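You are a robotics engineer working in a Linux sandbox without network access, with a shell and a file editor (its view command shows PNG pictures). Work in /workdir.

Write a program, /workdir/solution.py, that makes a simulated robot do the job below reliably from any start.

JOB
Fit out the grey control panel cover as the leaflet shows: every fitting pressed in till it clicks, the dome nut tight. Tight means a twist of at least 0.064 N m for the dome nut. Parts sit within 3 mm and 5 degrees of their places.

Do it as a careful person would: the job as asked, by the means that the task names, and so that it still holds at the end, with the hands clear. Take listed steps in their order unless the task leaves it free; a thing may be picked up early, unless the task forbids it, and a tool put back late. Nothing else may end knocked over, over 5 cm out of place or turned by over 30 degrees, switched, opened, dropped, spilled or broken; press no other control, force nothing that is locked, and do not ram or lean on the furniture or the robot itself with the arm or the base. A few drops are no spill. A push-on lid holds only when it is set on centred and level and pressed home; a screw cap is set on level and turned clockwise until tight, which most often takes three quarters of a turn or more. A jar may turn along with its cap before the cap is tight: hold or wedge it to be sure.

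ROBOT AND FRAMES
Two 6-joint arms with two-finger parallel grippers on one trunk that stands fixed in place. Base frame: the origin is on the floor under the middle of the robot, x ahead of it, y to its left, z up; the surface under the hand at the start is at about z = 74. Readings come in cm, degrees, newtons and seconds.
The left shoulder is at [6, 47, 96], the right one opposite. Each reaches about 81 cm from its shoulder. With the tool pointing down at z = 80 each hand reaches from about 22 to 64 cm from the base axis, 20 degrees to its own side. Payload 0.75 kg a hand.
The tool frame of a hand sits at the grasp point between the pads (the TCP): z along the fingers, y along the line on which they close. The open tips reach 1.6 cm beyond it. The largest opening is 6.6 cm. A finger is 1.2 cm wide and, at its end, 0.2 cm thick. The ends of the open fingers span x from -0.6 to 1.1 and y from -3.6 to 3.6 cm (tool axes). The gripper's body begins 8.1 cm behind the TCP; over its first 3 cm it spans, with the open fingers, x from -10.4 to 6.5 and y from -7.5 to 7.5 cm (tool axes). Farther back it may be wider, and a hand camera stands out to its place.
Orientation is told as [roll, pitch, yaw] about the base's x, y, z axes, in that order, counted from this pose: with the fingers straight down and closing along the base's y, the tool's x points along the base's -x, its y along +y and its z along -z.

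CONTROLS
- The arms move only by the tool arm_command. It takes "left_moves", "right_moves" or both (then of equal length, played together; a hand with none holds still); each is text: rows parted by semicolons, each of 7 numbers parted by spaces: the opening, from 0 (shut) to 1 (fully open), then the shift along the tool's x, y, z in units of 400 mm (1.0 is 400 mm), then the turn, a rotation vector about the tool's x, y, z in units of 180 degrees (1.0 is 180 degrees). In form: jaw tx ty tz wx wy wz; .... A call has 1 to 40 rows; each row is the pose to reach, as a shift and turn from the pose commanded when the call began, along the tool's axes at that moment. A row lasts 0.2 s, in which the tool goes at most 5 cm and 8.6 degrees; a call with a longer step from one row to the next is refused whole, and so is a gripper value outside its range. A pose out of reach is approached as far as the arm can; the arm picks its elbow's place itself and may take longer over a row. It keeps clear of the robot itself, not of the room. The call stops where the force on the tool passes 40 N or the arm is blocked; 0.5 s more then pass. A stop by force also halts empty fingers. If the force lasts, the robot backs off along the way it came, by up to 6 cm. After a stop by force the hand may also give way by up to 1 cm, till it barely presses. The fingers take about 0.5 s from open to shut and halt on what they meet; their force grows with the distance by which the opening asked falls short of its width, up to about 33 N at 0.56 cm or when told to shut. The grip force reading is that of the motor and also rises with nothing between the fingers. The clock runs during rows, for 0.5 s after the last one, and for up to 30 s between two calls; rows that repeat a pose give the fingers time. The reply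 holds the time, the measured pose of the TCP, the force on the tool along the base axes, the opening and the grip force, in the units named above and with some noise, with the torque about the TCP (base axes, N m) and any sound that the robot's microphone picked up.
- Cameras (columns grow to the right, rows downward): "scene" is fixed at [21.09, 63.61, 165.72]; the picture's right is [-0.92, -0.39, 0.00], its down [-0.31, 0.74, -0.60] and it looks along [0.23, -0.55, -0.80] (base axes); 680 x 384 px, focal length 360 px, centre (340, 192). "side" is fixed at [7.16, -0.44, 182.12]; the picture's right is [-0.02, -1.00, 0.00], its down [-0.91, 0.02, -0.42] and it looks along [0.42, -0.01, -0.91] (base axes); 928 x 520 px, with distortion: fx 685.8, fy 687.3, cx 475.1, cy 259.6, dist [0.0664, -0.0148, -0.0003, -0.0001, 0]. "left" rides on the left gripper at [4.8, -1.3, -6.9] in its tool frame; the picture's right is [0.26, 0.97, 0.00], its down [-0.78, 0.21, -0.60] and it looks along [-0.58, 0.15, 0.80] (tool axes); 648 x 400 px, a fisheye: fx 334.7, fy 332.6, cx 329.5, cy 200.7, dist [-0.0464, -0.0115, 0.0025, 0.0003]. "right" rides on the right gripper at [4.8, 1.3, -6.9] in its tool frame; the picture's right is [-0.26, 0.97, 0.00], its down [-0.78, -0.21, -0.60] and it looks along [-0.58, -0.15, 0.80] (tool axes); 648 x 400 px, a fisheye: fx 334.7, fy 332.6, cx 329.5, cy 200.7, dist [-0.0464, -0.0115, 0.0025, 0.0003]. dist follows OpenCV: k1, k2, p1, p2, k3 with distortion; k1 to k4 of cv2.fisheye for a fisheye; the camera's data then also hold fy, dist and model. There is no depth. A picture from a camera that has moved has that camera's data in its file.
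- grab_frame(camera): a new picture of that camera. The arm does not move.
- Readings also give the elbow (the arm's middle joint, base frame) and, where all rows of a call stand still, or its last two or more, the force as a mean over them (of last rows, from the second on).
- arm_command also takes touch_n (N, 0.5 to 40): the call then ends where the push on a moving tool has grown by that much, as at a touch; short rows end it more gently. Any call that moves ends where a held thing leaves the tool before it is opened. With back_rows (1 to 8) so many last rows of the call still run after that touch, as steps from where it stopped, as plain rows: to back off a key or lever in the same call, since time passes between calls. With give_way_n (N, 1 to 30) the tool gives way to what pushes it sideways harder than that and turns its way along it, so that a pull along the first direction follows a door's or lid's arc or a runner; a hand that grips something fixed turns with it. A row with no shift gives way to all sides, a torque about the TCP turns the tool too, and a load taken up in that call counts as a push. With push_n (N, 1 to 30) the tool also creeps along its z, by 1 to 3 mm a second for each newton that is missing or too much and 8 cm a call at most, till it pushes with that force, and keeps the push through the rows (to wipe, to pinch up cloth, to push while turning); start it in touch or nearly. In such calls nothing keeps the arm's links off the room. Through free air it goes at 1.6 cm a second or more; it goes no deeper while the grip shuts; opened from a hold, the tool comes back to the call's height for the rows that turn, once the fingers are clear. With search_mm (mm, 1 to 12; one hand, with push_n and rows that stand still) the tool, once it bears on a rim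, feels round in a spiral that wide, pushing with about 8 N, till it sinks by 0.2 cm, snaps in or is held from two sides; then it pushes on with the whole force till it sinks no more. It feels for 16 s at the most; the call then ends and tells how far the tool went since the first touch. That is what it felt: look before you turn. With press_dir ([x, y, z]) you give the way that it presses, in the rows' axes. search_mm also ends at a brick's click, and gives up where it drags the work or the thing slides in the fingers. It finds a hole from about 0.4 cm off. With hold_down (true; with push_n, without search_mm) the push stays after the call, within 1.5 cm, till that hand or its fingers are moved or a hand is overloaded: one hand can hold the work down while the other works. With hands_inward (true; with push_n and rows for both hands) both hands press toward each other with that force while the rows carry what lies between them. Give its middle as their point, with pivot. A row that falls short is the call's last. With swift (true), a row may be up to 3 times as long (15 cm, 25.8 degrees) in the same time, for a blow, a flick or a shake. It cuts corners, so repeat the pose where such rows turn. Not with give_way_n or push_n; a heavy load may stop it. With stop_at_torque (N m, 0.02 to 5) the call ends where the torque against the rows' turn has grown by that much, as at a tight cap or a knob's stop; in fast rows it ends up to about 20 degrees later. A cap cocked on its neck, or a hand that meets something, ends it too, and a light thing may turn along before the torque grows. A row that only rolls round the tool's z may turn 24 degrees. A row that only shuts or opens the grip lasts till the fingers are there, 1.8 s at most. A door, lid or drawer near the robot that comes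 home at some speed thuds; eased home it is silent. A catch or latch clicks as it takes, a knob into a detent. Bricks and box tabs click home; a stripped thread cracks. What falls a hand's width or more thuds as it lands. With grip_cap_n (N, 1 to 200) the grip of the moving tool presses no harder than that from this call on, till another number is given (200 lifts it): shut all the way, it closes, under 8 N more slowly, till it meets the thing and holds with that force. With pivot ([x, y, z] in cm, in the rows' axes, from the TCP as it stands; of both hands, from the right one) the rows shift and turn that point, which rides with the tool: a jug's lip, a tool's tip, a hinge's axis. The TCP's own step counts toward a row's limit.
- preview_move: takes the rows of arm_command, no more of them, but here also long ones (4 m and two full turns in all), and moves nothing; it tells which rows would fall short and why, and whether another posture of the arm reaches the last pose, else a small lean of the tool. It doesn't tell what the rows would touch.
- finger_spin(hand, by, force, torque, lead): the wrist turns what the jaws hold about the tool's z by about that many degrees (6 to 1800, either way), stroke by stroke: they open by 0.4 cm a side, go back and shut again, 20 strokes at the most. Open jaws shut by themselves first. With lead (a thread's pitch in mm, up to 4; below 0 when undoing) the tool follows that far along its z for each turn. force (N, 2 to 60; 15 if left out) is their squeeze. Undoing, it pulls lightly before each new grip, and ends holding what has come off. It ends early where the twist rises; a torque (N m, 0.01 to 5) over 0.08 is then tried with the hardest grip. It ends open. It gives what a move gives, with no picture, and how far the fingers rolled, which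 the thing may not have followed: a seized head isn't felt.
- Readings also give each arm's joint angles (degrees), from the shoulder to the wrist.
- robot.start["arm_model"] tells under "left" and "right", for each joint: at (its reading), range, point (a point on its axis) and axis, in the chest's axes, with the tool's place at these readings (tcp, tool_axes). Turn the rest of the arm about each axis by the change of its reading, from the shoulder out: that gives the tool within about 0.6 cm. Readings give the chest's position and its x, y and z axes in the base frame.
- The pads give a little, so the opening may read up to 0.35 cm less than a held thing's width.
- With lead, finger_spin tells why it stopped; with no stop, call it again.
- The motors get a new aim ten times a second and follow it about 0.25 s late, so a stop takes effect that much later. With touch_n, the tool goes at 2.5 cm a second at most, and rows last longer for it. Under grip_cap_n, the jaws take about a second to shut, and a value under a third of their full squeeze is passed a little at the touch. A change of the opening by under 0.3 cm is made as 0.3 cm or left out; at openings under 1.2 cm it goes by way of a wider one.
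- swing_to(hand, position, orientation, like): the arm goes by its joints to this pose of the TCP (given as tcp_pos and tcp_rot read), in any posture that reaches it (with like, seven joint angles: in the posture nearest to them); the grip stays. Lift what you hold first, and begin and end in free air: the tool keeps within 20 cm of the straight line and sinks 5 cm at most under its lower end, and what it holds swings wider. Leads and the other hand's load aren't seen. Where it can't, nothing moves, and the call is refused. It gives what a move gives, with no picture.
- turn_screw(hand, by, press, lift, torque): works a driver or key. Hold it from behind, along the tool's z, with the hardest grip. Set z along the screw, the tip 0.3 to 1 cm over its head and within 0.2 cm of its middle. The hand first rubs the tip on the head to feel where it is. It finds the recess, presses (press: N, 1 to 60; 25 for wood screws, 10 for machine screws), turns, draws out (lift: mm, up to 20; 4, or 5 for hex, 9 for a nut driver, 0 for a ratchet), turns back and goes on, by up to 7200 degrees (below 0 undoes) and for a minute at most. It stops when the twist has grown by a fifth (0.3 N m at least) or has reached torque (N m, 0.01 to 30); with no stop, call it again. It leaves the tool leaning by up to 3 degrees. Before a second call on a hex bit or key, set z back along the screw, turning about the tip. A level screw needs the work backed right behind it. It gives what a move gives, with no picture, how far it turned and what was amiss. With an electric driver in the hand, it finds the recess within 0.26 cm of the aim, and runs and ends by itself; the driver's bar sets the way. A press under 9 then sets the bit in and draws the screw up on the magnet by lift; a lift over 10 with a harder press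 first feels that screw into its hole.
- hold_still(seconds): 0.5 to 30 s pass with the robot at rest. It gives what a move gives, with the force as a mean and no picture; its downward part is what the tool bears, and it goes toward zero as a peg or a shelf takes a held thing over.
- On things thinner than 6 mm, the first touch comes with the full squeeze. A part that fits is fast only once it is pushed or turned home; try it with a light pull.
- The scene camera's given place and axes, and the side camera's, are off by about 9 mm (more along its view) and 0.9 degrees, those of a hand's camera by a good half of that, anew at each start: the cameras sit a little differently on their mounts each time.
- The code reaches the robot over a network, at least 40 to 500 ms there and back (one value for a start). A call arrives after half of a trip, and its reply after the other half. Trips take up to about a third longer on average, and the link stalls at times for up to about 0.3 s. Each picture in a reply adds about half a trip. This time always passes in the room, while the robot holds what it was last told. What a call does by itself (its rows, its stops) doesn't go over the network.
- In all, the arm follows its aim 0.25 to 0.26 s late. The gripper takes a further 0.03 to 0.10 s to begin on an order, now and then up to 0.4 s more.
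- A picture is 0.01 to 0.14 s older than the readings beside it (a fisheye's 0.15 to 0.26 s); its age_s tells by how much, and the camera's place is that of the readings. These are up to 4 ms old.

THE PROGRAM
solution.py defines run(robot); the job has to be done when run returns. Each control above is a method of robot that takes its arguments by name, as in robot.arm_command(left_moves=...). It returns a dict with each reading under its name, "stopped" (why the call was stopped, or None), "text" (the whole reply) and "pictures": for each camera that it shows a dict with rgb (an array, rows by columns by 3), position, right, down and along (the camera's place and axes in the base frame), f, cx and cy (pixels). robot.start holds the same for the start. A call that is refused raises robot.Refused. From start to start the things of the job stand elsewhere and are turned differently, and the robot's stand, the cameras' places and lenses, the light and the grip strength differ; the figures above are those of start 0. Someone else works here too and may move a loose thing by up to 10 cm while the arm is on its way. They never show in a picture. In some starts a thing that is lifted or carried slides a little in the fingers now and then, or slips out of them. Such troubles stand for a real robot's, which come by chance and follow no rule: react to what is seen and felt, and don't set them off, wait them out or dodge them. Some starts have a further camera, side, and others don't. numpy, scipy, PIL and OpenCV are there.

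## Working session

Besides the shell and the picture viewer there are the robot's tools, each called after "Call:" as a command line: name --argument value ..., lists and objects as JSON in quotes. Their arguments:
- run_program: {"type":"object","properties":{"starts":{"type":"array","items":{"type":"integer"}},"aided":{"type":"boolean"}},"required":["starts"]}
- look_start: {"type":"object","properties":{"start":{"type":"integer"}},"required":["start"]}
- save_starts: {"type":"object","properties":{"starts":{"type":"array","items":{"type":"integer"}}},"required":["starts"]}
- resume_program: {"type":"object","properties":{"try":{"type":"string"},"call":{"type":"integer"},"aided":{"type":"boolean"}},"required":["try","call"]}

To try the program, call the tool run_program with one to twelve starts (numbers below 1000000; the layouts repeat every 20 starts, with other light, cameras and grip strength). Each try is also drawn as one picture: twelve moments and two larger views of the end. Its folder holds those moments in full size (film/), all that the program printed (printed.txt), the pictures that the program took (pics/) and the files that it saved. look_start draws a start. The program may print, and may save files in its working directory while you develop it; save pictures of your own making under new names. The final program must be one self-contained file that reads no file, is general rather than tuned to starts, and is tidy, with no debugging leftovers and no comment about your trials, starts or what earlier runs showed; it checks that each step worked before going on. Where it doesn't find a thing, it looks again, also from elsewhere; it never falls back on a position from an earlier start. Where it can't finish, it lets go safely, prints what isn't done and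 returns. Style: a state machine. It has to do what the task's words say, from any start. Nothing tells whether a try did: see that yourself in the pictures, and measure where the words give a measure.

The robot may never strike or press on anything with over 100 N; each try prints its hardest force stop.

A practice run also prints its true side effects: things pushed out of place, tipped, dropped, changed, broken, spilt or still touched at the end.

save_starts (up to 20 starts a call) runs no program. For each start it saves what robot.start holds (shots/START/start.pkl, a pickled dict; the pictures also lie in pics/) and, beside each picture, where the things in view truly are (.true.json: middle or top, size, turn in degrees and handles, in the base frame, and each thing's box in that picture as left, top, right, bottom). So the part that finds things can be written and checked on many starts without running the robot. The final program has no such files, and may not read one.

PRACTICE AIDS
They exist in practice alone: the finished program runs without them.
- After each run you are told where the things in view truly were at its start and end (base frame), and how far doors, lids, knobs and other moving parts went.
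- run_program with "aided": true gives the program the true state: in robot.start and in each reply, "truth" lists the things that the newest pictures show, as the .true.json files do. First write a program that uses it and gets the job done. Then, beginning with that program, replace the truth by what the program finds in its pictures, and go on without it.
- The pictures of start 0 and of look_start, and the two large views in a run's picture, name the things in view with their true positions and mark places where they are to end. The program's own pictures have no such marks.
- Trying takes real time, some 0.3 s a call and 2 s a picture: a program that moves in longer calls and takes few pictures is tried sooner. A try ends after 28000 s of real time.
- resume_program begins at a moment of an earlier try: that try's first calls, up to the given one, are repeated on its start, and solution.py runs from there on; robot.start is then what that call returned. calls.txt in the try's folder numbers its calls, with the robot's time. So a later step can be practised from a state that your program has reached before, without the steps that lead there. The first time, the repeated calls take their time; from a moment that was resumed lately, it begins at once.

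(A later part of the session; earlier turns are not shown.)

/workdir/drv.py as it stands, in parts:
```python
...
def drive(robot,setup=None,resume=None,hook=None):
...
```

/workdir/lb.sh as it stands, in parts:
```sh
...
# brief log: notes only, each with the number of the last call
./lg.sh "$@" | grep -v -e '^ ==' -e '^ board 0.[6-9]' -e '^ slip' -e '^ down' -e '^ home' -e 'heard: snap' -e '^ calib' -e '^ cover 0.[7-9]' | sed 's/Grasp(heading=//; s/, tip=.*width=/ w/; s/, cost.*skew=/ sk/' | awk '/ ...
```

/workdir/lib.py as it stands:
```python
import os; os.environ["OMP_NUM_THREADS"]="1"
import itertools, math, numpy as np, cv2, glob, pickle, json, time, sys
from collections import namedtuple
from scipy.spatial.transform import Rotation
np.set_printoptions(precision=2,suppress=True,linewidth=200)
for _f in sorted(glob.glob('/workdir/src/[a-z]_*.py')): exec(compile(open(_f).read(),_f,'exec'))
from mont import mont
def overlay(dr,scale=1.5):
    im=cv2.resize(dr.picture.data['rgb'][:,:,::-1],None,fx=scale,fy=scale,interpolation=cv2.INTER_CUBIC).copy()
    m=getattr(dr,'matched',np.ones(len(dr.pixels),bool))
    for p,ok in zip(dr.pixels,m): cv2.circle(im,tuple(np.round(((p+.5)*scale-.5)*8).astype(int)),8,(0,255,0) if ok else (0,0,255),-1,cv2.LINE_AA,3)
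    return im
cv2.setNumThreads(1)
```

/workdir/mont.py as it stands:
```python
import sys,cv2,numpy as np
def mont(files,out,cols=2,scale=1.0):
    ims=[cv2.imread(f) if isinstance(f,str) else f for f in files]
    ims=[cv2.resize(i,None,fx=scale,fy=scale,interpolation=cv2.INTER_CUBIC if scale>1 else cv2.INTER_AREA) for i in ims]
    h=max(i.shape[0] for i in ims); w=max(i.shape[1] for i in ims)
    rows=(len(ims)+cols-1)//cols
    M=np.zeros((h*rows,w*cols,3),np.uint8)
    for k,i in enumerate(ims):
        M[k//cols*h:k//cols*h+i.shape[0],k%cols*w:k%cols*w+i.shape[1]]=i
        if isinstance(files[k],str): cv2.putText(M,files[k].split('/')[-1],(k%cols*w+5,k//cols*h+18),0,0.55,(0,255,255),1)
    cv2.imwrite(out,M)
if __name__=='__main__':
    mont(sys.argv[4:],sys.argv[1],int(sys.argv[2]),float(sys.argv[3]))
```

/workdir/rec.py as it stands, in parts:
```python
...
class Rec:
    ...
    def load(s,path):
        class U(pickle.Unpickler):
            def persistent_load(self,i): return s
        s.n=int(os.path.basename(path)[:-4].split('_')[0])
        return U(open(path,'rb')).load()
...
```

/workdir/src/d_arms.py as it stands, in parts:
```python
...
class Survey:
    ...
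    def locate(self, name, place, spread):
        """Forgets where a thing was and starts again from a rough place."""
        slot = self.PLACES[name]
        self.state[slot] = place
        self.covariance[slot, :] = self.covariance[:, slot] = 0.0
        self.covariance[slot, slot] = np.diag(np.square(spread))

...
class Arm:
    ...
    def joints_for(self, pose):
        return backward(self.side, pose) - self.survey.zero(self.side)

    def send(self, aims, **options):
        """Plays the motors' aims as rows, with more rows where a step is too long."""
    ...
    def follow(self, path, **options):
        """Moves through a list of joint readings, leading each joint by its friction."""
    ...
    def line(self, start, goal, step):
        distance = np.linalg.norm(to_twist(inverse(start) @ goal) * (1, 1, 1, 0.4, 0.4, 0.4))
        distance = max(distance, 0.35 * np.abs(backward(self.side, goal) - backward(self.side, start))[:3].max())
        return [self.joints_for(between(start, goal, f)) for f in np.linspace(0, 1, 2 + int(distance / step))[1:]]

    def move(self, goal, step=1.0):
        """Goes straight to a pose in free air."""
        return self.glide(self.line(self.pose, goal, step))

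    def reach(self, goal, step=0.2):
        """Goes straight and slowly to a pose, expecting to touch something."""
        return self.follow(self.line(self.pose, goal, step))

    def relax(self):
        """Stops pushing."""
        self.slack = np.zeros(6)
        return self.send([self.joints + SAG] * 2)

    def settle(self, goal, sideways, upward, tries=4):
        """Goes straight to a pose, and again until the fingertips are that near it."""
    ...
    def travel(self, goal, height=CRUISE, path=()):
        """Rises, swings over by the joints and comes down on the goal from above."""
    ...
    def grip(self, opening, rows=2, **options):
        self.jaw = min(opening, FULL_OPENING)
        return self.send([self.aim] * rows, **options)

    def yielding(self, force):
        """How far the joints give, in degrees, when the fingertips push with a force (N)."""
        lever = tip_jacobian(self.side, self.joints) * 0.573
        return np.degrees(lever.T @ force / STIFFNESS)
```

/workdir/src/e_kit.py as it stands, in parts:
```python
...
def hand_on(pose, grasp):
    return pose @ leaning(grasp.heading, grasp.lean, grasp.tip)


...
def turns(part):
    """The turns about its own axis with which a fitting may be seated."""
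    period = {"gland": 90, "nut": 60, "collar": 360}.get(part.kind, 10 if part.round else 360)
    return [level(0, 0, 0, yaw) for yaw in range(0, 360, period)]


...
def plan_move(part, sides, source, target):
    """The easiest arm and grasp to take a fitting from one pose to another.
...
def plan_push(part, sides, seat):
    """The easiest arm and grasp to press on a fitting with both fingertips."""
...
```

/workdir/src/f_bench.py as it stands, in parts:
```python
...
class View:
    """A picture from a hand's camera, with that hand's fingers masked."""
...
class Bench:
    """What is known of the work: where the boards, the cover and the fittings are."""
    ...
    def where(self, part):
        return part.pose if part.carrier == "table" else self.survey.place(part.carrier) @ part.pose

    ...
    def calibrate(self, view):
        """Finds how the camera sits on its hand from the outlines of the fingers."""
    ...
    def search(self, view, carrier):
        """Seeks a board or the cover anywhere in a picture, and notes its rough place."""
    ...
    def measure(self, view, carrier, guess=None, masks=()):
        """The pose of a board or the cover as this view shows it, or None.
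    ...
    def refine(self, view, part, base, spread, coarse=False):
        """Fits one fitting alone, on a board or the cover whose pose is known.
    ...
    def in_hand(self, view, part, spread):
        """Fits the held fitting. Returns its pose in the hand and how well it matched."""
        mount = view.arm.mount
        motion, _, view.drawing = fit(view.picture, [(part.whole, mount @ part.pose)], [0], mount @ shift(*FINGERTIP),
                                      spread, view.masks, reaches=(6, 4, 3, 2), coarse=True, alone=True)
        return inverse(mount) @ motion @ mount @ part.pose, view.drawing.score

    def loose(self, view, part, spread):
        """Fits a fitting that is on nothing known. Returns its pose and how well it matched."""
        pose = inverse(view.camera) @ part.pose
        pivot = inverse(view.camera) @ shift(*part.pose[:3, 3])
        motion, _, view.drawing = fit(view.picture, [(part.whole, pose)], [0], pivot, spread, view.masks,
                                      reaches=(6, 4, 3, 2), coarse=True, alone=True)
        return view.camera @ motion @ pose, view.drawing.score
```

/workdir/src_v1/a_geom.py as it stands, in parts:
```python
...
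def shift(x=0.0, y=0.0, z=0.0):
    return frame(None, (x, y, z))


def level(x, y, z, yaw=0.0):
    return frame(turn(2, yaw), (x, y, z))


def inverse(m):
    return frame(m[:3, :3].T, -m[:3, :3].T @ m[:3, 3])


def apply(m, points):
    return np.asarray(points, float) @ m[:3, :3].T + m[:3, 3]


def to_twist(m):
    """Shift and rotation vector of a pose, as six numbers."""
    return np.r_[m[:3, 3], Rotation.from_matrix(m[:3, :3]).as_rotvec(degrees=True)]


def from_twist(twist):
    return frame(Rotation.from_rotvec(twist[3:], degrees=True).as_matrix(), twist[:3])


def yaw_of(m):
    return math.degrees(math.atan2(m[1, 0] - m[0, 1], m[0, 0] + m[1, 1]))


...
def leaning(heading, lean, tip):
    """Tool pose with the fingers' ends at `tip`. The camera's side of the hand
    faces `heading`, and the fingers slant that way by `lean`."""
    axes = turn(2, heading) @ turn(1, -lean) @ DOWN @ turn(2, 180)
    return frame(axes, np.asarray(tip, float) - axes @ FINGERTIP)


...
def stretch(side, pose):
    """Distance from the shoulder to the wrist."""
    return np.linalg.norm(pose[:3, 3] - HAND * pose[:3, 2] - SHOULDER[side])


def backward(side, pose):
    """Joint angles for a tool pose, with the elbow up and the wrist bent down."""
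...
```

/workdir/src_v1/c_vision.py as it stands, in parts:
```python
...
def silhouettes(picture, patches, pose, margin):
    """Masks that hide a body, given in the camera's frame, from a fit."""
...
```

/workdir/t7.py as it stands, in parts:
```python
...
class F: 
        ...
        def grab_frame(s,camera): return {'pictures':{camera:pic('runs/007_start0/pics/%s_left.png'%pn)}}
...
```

```bash
cd /workdir; cat > src/g_job.py <<'E'
# ----------------------------------------------------------------- the job

RELAY = (33.0, 3.0)                          # where one hand stands a fitting for the other
HANDLE = {"left": (-7.0, 4.0), "right": (-7.0, -4.5)}    # an empty pocket near a board's middle
ROLL = np.eye(6)[5]


def likeliest_hole(misses):
    """Where to try next, as an offset from the place where the hole was seen."""
    grid = np.mgrid[-0.4:0.401:0.025, -0.4:0.401:0.025]
    belief = (1 + (grid ** 2).sum(0) / 0.13 ** 2) ** -2
    for miss in misses:
        belief *= 1 - 0.85 * np.exp(-((grid - miss[:, None, None]) ** 2).sum(0) / 0.1 ** 2)
    chance = cv2.GaussianBlur(belief, (0, 0), 2.5)
    return grid.reshape(2, -1)[:, chance.argmax()]


def outward_from(side, point):
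    """The level direction from a shoulder to a point."""
    direction = (point - SHOULDER[side]) * (1, 1, 0)
    return direction / np.linalg.norm(direction)


class Job:
    """The state machine. Each state is a method that returns the next state."""

    def __init__(self, robot):
        self.robot, self.bench = robot, Bench(robot)
        self.arm = self.bench.arms["left"]
        self.part = self.plan = self.source = self.seat = None
        self.relay = None                    # where the fitting is to stand on the table first
        self.dragged = {}                    # how far boards have been drawn nearer
        self.misses, self.drift = [], np.zeros(2)

    # Helpers.

    def use(self, side):
        """Takes up work with one arm, with the other out of its way."""
        self.arm = self.bench.arms[side]
        self.park("left" if side == "right" else "right")
        return self.arm

    def park(self, side):
        arm, outward = self.bench.arms[side], OUTWARD[side]
        if outward * arm.tip[1] < 22:
            arm.travel(leaning(180 - 15 * outward, 0, (40, 36 * outward, 90)))

    def look(self, carrier, held=None):
        """A view of a board or the cover, and its pose (None if it isn't made out)."""
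        for _ in range(2):
            view = View(self.robot, self.arm)
            masks = silhouettes(view.picture, held.whole, self.arm.mount @ held.pose, 10) if held else ()
            pose = self.bench.measure(view, carrier, masks=masks)
            sketch(view, carrier)  # dev
            note(carrier, "%.2f" % view.drawing.score, "surprise %.1f" % getattr(view, "surprise", -1))  # dev
            if pose is not None:
                break
        return view, pose

    def holding(self):
        squash = 1.4 if self.part.kind == "grommet" else 0.45
        return -squash < self.arm.opening - self.plan.grasp.width < 0.45

    def raised(self, height):
        """The hand's pose with the held fitting so high above its seat."""
        return shift(z=height) @ self.seat @ inverse(self.part.pose)

    def offset(self):
        """The twist from the seat to the held fitting, in the base's axes."""
        at = shift(*self.seat[:3, 3])
        return to_twist(inverse(at) @ self.arm.pose @ self.part.pose @ inverse(self.seat) @ at)

    def snapped(self):
        return self.arm.sounds[-1:] == ["snap"]

    def bear_down(self, most):
        """Pushes straight down, harder and harder, until a snap is heard."""
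        arm, rest, force = self.arm, self.arm.aim, 0
        while not self.snapped() and force < most:
            harder = force + (6 if force else 12)
            reply = arm.send([rest + arm.yielding((0, 0, -f)) for f in np.r_[np.linspace(force, harder, 4)[1:], harder]])
            force = harder
            note("force", force, arm.tip, arm.force)  # dev
            if reply["stopped"]:
                return
        if force:
            arm.send([rest + arm.yielding((0, 0, -force / 2)), rest, rest])

    def slide_board(self, side, by):
        """Draws a board along with the shut fingertips in an empty pocket."""
        arm = self.use(side)

        def hand(height, moved=0.0):
            pocket = apply(board, (*HANDLE[side], height)) + moved * by
            heading = math.degrees(math.atan2(*(SHOULDER[side] - pocket)[1::-1]))
            poses = [leaning(heading, lean, pocket) for lean in (0, -10, -20)]
            return next((pose for pose in poses if stretch(side, pose) < 56.5), poses[-1])

        board, arm.jaw = self.bench.survey.place(side), 0.0
        arm.travel(hand(1.5))
        board = self.look(side)[1]
        if board is None:
            return False
        arm.move(hand(0.5), 0.5)
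        start = hand(-0.65)
        arm.reach(start)
        note("hooked", arm.tip - apply(start, FINGERTIP), arm.force)  # dev
        before = arm.tip
        arm.reach(shift(*by) @ start, 0.4)
        note("drawn", arm.tip - before, "for", by, arm.force)  # dev
        arm.relax()
        moved = (arm.tip - before) * (1, 1, 0)
        arm.move(shift(z=5.0) @ arm.pose)
        self.bench.survey.locate(side, (*(board[:3, 3] + moved), yaw_of(board)), (0.7, 0.7, 0.05, 4.0))
        return self.look(side)[1] is not None

    # States.

    def survey(self):
        bench = self.bench
        for side, arm in bench.arms.items():
            arm.travel(leaning(180, -5, (46, 28 * OUTWARD[side] + 5, 101)), height=101)
        for side, arm in bench.arms.items():
            view = View(self.robot, arm)
            ok = bench.calibrate(view)
            note("calibrated", ok)  # dev
            for carrier in (side, "cover"):
                pose = bench.measure(view, carrier, bench.search(view, carrier) if "left" in (side, carrier) or carrier == side else None)
                sketch(view, carrier)  # dev
                note(side, carrier, "%.2f" % view.drawing.score, bench.survey.state[12:])  # dev
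        return self.choose

    def choose(self):
        bench = self.bench
        waiting = [part for part in bench.parts if not part.done]
        for side, by in self.dragged.items():
            if not any(part.carrier == side for part in waiting):
                del self.dragged[side]
                self.slide_board(side, -by)
                break
        if not waiting:
            return self.finish
        part = self.part = min(waiting, key=lambda p: (p.step, p.carrier != "table", p.carrier != self.arm.side))
        source, seat = bench.where(part), bench.survey.place("cover") @ part.seat
        self.plan, self.relay = plan_move(part, bench.arms, source, seat), None
        if self.plan.cost > 9 and part.carrier != "table":
            for yaw in range(-30, 31, 15) if not part.round else (0,):
                stand = level(*RELAY, TABLE + part.size.peg, yaw)
                first, second = plan_move(part, bench.arms, source, stand), plan_move(part, bench.arms, stand, seat)
                total = 4 + 0.4 * first.cost + second.cost
                if total < self.plan.cost:
                    self.plan, self.relay = first._replace(cost=total), stand
        note("PLAN", part.kind, self.plan.side, "%.1f" % self.plan.cost, self.plan.grasp, "relay" if self.relay is not None else "")  # dev
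        if part.carrier in BOARDS and part.carrier not in self.dragged and part.step > 4 and (
                self.plan.side is None or stretch(self.plan.side, hand_on(source @ self.plan.source, self.plan.grasp)) > 58):
            return self.draw_nearer
        if self.plan.side is None:
            return self.give_up
        self.use(self.plan.side)
        return self.approach

    def draw_nearer(self):
        side, place = self.part.carrier, self.bench.where(self.part)[:3, 3]
        distance = np.clip(math.dist(place[:2], SHOULDER[side][:2]) - 56.0, 2.0, 10.0)
        self.dragged[side] = -distance * outward_from(side, apply(self.bench.survey.place(side), (*HANDLE[side], 0)))
        return self.choose if self.slide_board(side, self.dragged[side]) else self.give_up

    def approach(self):
        bench, part, arm, plan = self.bench, self.part, self.arm, self.plan
        arm.jaw = min(plan.grasp.width + 1.4, FULL_OPENING)
        above = shift(z=part.size.height + 1.0)
        arm.travel(above @ hand_on(bench.where(part) @ plan.source, plan.grasp))
        for _ in range(3):
            if part.carrier == "table":
                view = View(self.robot, arm)
                self.source, score = bench.loose(view, part, (0.3, 0.3, 0.02, 0.1, 0.1, 0.01 if part.round else 4))
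            else:
                view, base = self.look(part.carrier)
                if base is None:
                    return self.give_up
                self.source, score = bench.refine(view, part, base, (0.1, 0.1, 0.01, 0.1, 0.1, 0.01 if part.round else 2))
            sketch(view, "part")  # dev
            goal = hand_on(self.source @ plan.source, plan.grasp)
            miss = to_twist(inverse(shift(*arm.tip)) @ arm.pose @ inverse(above @ goal) @ shift(*arm.tip))
            note("part %.2f" % score, "off", to_twist(inverse(bench.where(part)) @ self.source), "miss", miss)  # dev
            if score < 0.25:
                return self.give_up
            if np.abs(miss[:3]).max() < 0.6 and np.abs(miss[3:]).max() < 2.5:
                break
            arm.move(above @ goal, 0.5)
        if np.hypot(*miss[:2]) > 0.25:
            arm.move(shift(z=-0.6) @ above @ goal)
        arm.settle(goal, 0.15, 0.13, 3)
        note("down", arm.tip - apply(goal, FINGERTIP))  # dev
        return self.grasp

    def grasp(self):
        part, arm, plan = self.part, self.arm, self.plan
        arm.grip(0, grip_cap_n={"grommet": 6, "nut": 20}.get(part.kind, 200))
        note("opening", arm.opening, "for", plan.grasp.width)  # dev
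        if not self.holding():
            return self.give_up
        # The pads square the fitting up between them; along them it stays where it was.
        meant = hand_on(self.source @ plan.source, plan.grasp) @ shift(*FINGERTIP)
        slip = to_twist(inverse(arm.pose @ shift(*FINGERTIP)) @ meant)
        note("slip", slip)  # dev
        part.carrier = arm.side + " hand"
        part.pose = (shift(*FINGERTIP) @ from_twist(slip * (1, 0, 1, 0, 1, 0)) @ shift(*-FINGERTIP)
                     @ inverse(hand_on(np.eye(4), plan.grasp)))
        self.misses, self.drift = [], np.zeros(2)
        return self.carry

    def carry(self):
        part, arm = self.part, self.arm
        place = self.bench.survey.place("cover") @ part.seat if self.relay is None else self.relay
        if part.kind == "nut":               # leave the wrist room to turn it
            rolls = [backward(arm.side, place @ choice @ inverse(part.pose))[5] for choice in turns(part)]
            self.plan = self.plan._replace(target=turns(part)[np.abs(np.add(rolls, 125)).argmin()])
        self.seat = place @ self.plan.target
        lift = arm.line(arm.pose, shift(z=part.size.peg + 0.6) @ arm.pose, 0.5)
        arm.travel(self.raised(1.2 if self.relay is not None else max(part.size.peg, 0.6) + 1.2), path=lift)
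        return self.aim if self.holding() else self.give_up

    def aim(self):
        bench, part, arm = self.bench, self.part, self.arm
        view, cover = self.look("cover", part) if self.relay is None else (View(self.robot, arm), None)
        held, score = bench.in_hand(view, part, (0.25, 0.03, 0.25, 0.5, 1.5, 0.5))
        sketch(view, "held")  # dev
        note("held %.2f" % score, "slid", to_twist(inverse(part.pose) @ held))  # dev
        if self.relay is not None:
            return self.stand
        if cover is None:
            return self.give_up
        self.seat = cover @ part.seat @ self.plan.target
        note("vs survey", to_twist(inverse(bench.survey.place("cover") @ part.seat) @ cover @ part.seat), "off", self.offset())  # dev
        arm.sounds.clear()
        return self.screw if part.kind == "nut" else self.insert

    def stand(self):
        part, arm = self.part, self.arm
        arm.move(self.raised(0.5))
        arm.reach(self.raised(-0.3), 0.15)
        note("stood", self.offset())  # dev
        arm.relax()
        pose = arm.pose @ part.pose @ inverse(self.plan.target)
        part.carrier, part.pose = "table", level(*pose[:2, 3], self.seat[2, 3], 0 if part.round else yaw_of(pose))
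        arm.grip(self.plan.grasp.width + 1.4)
        arm.move(shift(z=part.size.height + 1.0) @ arm.pose)
        return self.choose

    def peck(self, level, depth):
        """Comes down on the likeliest place of the hole, always from the same side so
        that the joints' friction acts alike. Returns how far below `level` it got."""
        arm, aside = self.arm, likeliest_hole(self.misses)
        outward = outward_from(arm.side, self.seat[:3, 3])
        back = -0.35 * outward + 0.25 * np.cross(outward, (0, 0, 1))
        heights = [0.9, 0.9, 0.7, 0.5, 0.35, 0.2] + list(np.linspace(0.05, -depth, 2 + int(depth / 0.2)))
        path = [shift(*(np.r_[aside - self.drift, 0] + share * back)) @ self.raised(level + height)
                for share, height in itertools.zip_longest((1, 1, 0.4), heights, fillvalue=0)]
        lift = shift(z=max(level + 0.6 - self.offset()[2], 0.0)) @ arm.pose
        arm.follow([arm.joints_for(pose) for pose in [lift] + path])
        landed = self.offset()
        note("peck", aside, "landed", landed, "depth %.2f" % (level - landed[2]), "Fz %.0f" % arm.force[2])  # dev
        self.drift += 0.4 * np.clip(landed[:2] - aside, -0.2, 0.2)
        self.misses.append(landed[:2])
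        return level - landed[2]

    def insert(self):
        arm, peg = self.arm, self.part.size.peg
        depth = self.peck(peg, 0.55 if self.part.kind == "grommet" else 0.7)
        if not self.holding():
            return self.give_up
        if self.snapped() or depth > 0.4 or (depth > 0.25 and arm.force[2] < 7):
            return self.press
        if len(self.misses) % 5:
            return self.insert
        arm.move(self.raised(peg + 1.4), 0.4)
        return self.aim if len(self.misses) < 15 else self.give_up

    def press(self):
        part, arm = self.part, self.arm
        arm.reach(shift(*self.offset()[:2]) @ self.raised(-0.1))
        note("home", self.offset())  # dev
        if part.kind not in ("grommet", "bezel", "window", "collar"):
            self.bear_down(24)
        part.done = self.snapped() or part.kind == "collar"
        return self.release

    def push(self):
        bench, part = self.bench, self.part
        plan = plan_push(part, bench.arms, self.seat)
        note("PUSH", plan.side, "%.1f" % plan.cost, plan.grasp)  # dev
        arm = self.use(plan.side)
        arm.jaw, goal = plan.grasp.width, hand_on(self.seat, plan.grasp)
        arm.travel(shift(z=1.2) @ goal, height=self.seat[2, 3] + part.size.height + 2.0)
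        arm.move(shift(z=0.6) @ goal)
        note("above", arm.tip - apply(goal, FINGERTIP))  # dev
        arm.sounds.clear()
        arm.reach(goal)
        note("on", arm.tip - apply(goal, FINGERTIP), arm.force)  # dev
        self.bear_down(30)
        note("RESULT pushed", part.kind, self.snapped())  # dev
        part.done = True
        arm.move(shift(z=2.0) @ arm.pose)
        return self.choose

    def screw(self):
        arm = self.arm
        arm.settle(self.raised(1.25), 0.08, 0.2, 3)
        note("above", self.offset())  # dev
        arm.reach(self.raised(0.25), 0.15)
        note("landed", self.offset(), arm.force)  # dev
        turned, tight = 0.0, False
        for _ in range(7):
            start = arm.joints[5]
            step = 10.0 if turned < 800 else 6.0
            reply = arm.send([arm.aim + ROLL * a for a in np.arange(step, 150 - start, step)], stop_at_torque=0.13)
            turned += arm.joints[5] - start
            note("turned %.0f" % turned, self.offset()[:3], arm.force, reply[arm.side + "_wrist_torque"], arm.opening)  # dev
            if reply["stopped"]:
                for _ in range(6):
                    before = arm.joints[5]
                    reply = arm.send([arm.aim + ROLL * 1.2] * 4)
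                    twist = reply[arm.side + "_wrist_torque"][2]
                    note("twist", twist, "lag %.2f" % (arm.aim[5] - arm.joints[5]), "moved %.2f" % (arm.joints[5] - before))  # dev
                    tight = twist > 0.2
                    if tight:
                        break
            if tight:
                break
            if arm.joints[5] > 100:
                arm.relax()
                arm.grip(self.plan.grasp.width + 1.4)
                arm.send([arm.aim - ROLL * 300] * 2)
                arm.grip(0)
                note("regrip", self.offset()[:3], arm.opening)  # dev
            arm.send([arm.aim + arm.yielding((0, 0, -6))] * 2)
        note("RESULT nut", tight, turned, arm.sounds)  # dev
        self.part.done = True
        return self.release

    def release(self):
        part, arm = self.part, self.arm
        arm.relax()
        arm.grip(self.plan.grasp.width + 1.0)
        note("RESULT", part.kind, part.done, len(self.misses), arm.sounds)  # dev
        part.carrier, part.pose = "cover", part.seat
        arm.move(shift(z=part.size.height + 1.0) @ arm.pose)
        view, cover = self.look("cover")
        if cover is not None:  # dev
            pose, score = self.bench.refine(view, part, cover, (0.1, 0.1, 0.3, 2, 2, 0.01 if part.round else 2), True)  # dev
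            note("seated %.2f" % score, to_twist(inverse(cover @ part.seat) @ pose))  # dev
            sketch(view, "seated")  # dev
        return self.choose if part.done else self.push

    def give_up(self):
        part, arm = self.part, self.arm
        note("RESULT GIVE UP", part.kind, part.carrier, arm.opening)  # dev
        self.robot.grab_frame(camera=arm.side)
        self.robot.grab_frame(camera="side" if "side" in self.robot.start["pictures"] else "scene")
        if "hand" in part.carrier and arm.opening > 0.5:
            arm.travel(leaning(180, 0, (25, 15 * OUTWARD[arm.side], 77)))
        arm.grip(FULL_OPENING)
        arm.travel(leaning(180, 0, (*np.clip(arm.tip[:2] - (3, 0), (25, -50), (48, 50)), 95)), height=95)
        self.robot.grab_frame(camera=arm.side)
        part.done, part.carrier = True, "lost"
        return self.choose

    def finish(self):
        for side in self.bench.arms:
            self.park(side)
        return None
E
cat > solution.py <<'E'
import sys; sys.path.insert(0,'/workdir')
from drv import *
def run(robot): drive(robot)
E
cat > t5.py <<'E'
from rec import *
import lib
lib.note=lambda *a: print(*a)
lay=pickle.load(open('layouts.pkl','rb'))
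class F: start=pickle.load(open('shots/0/start.pkl','rb'))
for s in map(int,sys.argv[1:]):
    job=Job(F()); S=job.bench.survey; job.park=lambda s:None
    for c in ('left','right'): S.locate(c,(*lay[s,'side',c][:2,3],76.2,yaw_of(lay[s,'side',c])),(1,1,1,1))
    S.locate('cover',(53.3,5,79.3,0),(1,1,1,1))
    def slide(side,by):
        print('slide',side,by); S.state[S.PLACES[side]][:3]+=by; return True
    job.slide_board=slide; t=time.time()
    while True:
        st=job.choose()
        if st==job.finish: break
        if st==job.draw_nearer: st(); continue
        p=job.part
        if job.relay is not None: p.carrier='table'; p.pose=job.relay; print('   relay yaw',yaw_of(p.pose))
        else: p.done=True
    print('%.1fs'%(time.time()-t))
E
python t5.py 10 15 | sed 's/Grasp(heading=//; s/, tip=.*width=/ w/; s/, cost=[^)]*)//' | paste - - | cut -c1-150
```

```text
PLAN rivet left 2.2 0, lean=-15 w1.6 	PLAN rivet left 0.0 0, lean=0 w1.6 
PLAN rivet right 6.0 0, lean=25 w1.6 	PLAN rivet right 0.0 0, lean=0 w1.6 
PLAN grille right 14.9 0, lean=35 w5.6 	PLAN grommet right 1.4 0, lean=-15 w2.7 
PLAN grille left 4.5 0, lean=15 w5.6 	PLAN grommet left 0.2 0, lean=-5 w2.7 
PLAN green lamp left 6.6 0, lean=25 w1.9 	PLAN yellow lamp left 3.0 0, lean=-15 w1.9 
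PLAN red lamp right 6.1 0, lean=-15 w1.9 relay	   relay yaw 0.0
PLAN red lamp left 1.1 0, lean=-15 w1.9 	PLAN key left 1.2 90, lean=-5 w2.4 
PLAN key right 7.7 180, lean=-5 w3.2 relay	   relay yaw 29.999999999999996
PLAN key left 3.3 90, lean=-15 w2.4 	PLAN gland left 0.6 180, lean=0 w2.6 
PLAN bezel left 8.7 0, lean=20 w1.29 	PLAN collar right 1.8 210, lean=-15 w4.4 
PLAN stop button right 1.2 0, lean=-15 w3.2 	PLAN window None inf None 
slide right [-9.65 -2.62  0.  ]	PLAN window right 24.0 90, lean=5 w4.2 relay
   relay yaw 0.0	slide right [ 9.65  2.62 -0.  ]
PLAN window left 19.5 270, lean=35 w4.2 	PLAN nut left 0.2 180, lean=0 w2.38 
3.6s	PLAN rivet left 1.6 0, lean=-15 w1.6 
PLAN rivet left 0.0 0, lean=0 w1.6 	PLAN rivet right 7.5 0, lean=25 w1.6 
PLAN rivet right 0.0 0, lean=0 w1.6 	PLAN grille right 14.3 0, lean=30 w5.6 
PLAN grommet right 1.4 0, lean=-15 w2.7 	PLAN grille left 6.9 0, lean=25 w5.6 
PLAN grommet left 0.2 0, lean=-5 w2.7 	PLAN green lamp left 5.3 0, lean=25 w1.9 
PLAN yellow lamp left 2.8 0, lean=-20 w1.9 	PLAN red lamp right 5.2 0, lean=-5 w1.9 relay
   relay yaw 0.0	PLAN red lamp left 1.1 0, lean=-15 w1.9 
PLAN key left 1.2 180, lean=-5 w3.2 	PLAN key right 9.0 90, lean=20 w2.4 
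PLAN collar right 1.8 210, lean=-15 w4.4 	PLAN gland left 0.6 180, lean=0 w2.6 
PLAN bezel left 9.5 180, lean=-25 w1.29 	PLAN nut left 0.2 180, lean=0 w2.38 
PLAN stop button right 1.7 0, lean=-10 w3.2 	PLAN window right 23.9 270, lean=-5 w4.2 relay
   relay yaw 0.0	PLAN window left 19.5 270, lean=35 w4.2 
3.9s	
```

```bash
cd /workdir; ls; wc -l src/*.py; cat solution.py drv.py lib.py rec.py
```

```text
F.json
P.json
__pycache__
ba.py
cam.py
dev.py
drv.py
exp.py
fing.py
fit0.py
hands.pkl
kin.py
layouts.pkl
lb.sh
lg.sh
lib.py
mont.py
pics
pmodel.py
rec.py
runs
shots
solution.py
src
src_v1
start0
t1.py
t2.py
t3.py
t4.py
t5.py
t6.py
t7.py
t8.py
t9.py
tr.py
v
views0.pkl
views1.pkl
  108 src/a_geom.py
  121 src/b_model.py
  335 src/c_vision.py
  192 src/d_arms.py
  112 src/e_kit.py
  129 src/f_bench.py
  372 src/g_job.py
 1369 total
import sys; sys.path.insert(0,'/workdir')
from drv import *
def run(robot): drive(robot)
# development driver: runs the state machine with logging
import lib
from rec import *
def drive(robot,setup=None,resume=None,hook=None):
    R=Rec(robot); lib.note=R.say; lib.sketch=R.show
    try:
        if resume:
            job,name=R.load(resume); state=getattr(job,name)
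            for a in job.bench.arms.values(): a.read(robot.start)
        else: job=Job(R); state=job.survey
        if setup: state=setup(job,R) or state
        while state:
            R.say('== '+state.__name__); R.keep((job,state.__name__),'_'+state.__name__)
            if hook: state=hook(job,R,state) or state
            state=state()
    except Exception: R.say(traceback.format_exc()); print('crashed')
    R.close()
def start_no(): return int(os.getcwd().split('start')[-1])
def show(job,R):
    b,part,arm=job.bench,job.part,job.arm
    o=OUTWARD[arm.side]; other=b.arms['right' if o>0 else 'left']
    lift=arm.line(arm.pose,shift(z=part.size.peg+.6)@arm.pose,.5)
    H=leaning(180-o*50,0,(38,o*2,92))
    if job.plan.grasp.heading==0 and job.plan.grasp.lean>0 and part.round and False: H=leaning(-o*50,15,(38,o*2,92))
    cands=[leaning(h-o*50,job.plan.grasp.lean*1.0,(38,o*2,92)) for h in (0,180)]
    H=min(cands,key=lambda H:strain(arm.side,H)); arm.travel(H,path=lift,height=90)
    P=(arm.pose@part.pose)[:3,3]; az=o*55; d=np.array([math.cos(math.radians(az)),math.sin(math.radians(az)),0])
    other.jaw=FULL_OPENING
    other.travel(leaning(180+az,-50,P-d*(4.5+max(part.size.half))+(0,0,-3.0)),height=88)
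    v=View(R,other); pickle.dump((v.picture.data,inverse(v.camera)@arm.pose@part.pose,part.kind,inverse(v.camera)@arm.pose,arm.opening),open('show_%s.pkl'%part.kind.replace(' ','_'),'wb'))
    other.move(shift(*(-d*8))@other.pose,3); job.park(other.side)
import os; os.environ["OMP_NUM_THREADS"]="1"
import itertools, math, numpy as np, cv2, glob, pickle, json, time, sys
from collections import namedtuple
from scipy.spatial.transform import Rotation
np.set_printoptions(precision=2,suppress=True,linewidth=200)
for _f in sorted(glob.glob('/workdir/src/[a-z]_*.py')): exec(compile(open(_f).read(),_f,'exec'))
from mont import mont
def overlay(dr,scale=1.5):
    im=cv2.resize(dr.picture.data['rgb'][:,:,::-1],None,fx=scale,fy=scale,interpolation=cv2.INTER_CUBIC).copy()
    m=getattr(dr,'matched',np.ones(len(dr.pixels),bool))
    for p,ok in zip(dr.pixels,m): cv2.circle(im,tuple(np.round(((p+.5)*scale-.5)*8).astype(int)),8,(0,255,0) if ok else (0,0,255),-1,cv2.LINE_AA,3)
    return im
cv2.setNumThreads(1)
# development recorder
from lib import *
import os, traceback
class Rec:
    def __init__(s,robot,base=0):
        s._r=robot; s.start=robot.start; s.Refused=robot.Refused; s.n=base; s.f=open('dev.txt','a',buffering=1); s.t=robot.start['time_s']; s.w0=time.time(); s.hist=[]
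    def say(s,*a): print('   ',*a,file=s.f)
    def __getattr__(s,name):
        if name.startswith('_'): raise AttributeError(name)
        def call(**kw):
            rep=getattr(s._r,name)(**kw); s.n+=1
            s.t=rep.get('time_s',s.t)
            opts={k:v for k,v in kw.items() if not k.endswith('_moves')}
            line='#%d t=%.1f w=%.0f %s %s'%(s.n,s.t,time.time()-s.w0,name,opts or '')
            hs=[k[:-6] for k in kw if k.endswith('_moves')]+([kw['hand']] if 'hand' in kw else [])
            for h in hs:
                line+=' %s rows %d p%s F%s w%.2f g%.0f'%(h[0],kw.get(h+'_moves','').count(';')+1,rep[h+'_tcp_pos'],rep.get(h+'_mean force',rep[h+'_ft_force']),rep[h+'_gripper_width'],rep[h+'_grasp_force'])
            if rep.get('stopped'): line+=' STOP '+str(rep['stopped'])
            if name!='grab_frame':
                for l in rep['text'].split('\n'):
                    if l.strip() and not l.startswith(('left_','right_','time_s','chest','left joints','right joints')): line+='\n      >> '+l[:300]
            print(line,file=s.f)
            s.hist.append((s.n,name,kw,{k:v for k,v in rep.items() if k!='pictures'}))
            return rep
        return call
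    def show(s,view,tag): 
        os.makedirs('ov',exist_ok=True); cv2.imwrite('ov/%03d_%s.jpg'%(s.n,tag),overlay(view.drawing,1.5),[1,88])
    def keep(s,obj,tag=''):
        os.makedirs('st',exist_ok=True)
        class P(pickle.Pickler):
            def persistent_id(self,o): return 'robot' if o is s else None
        with open('st/%03d%s.pkl'%(s.n,tag),'wb') as f: P(f).dump(obj)
    def load(s,path):
        class U(pickle.Unpickler):
            def persistent_load(self,i): return s
        s.n=int(os.path.basename(path)[:-4].split('_')[0])
        return U(open(path,'rb')).load()
    def close(s): pickle.dump(s.hist,open('hist.pkl','wb'))
```

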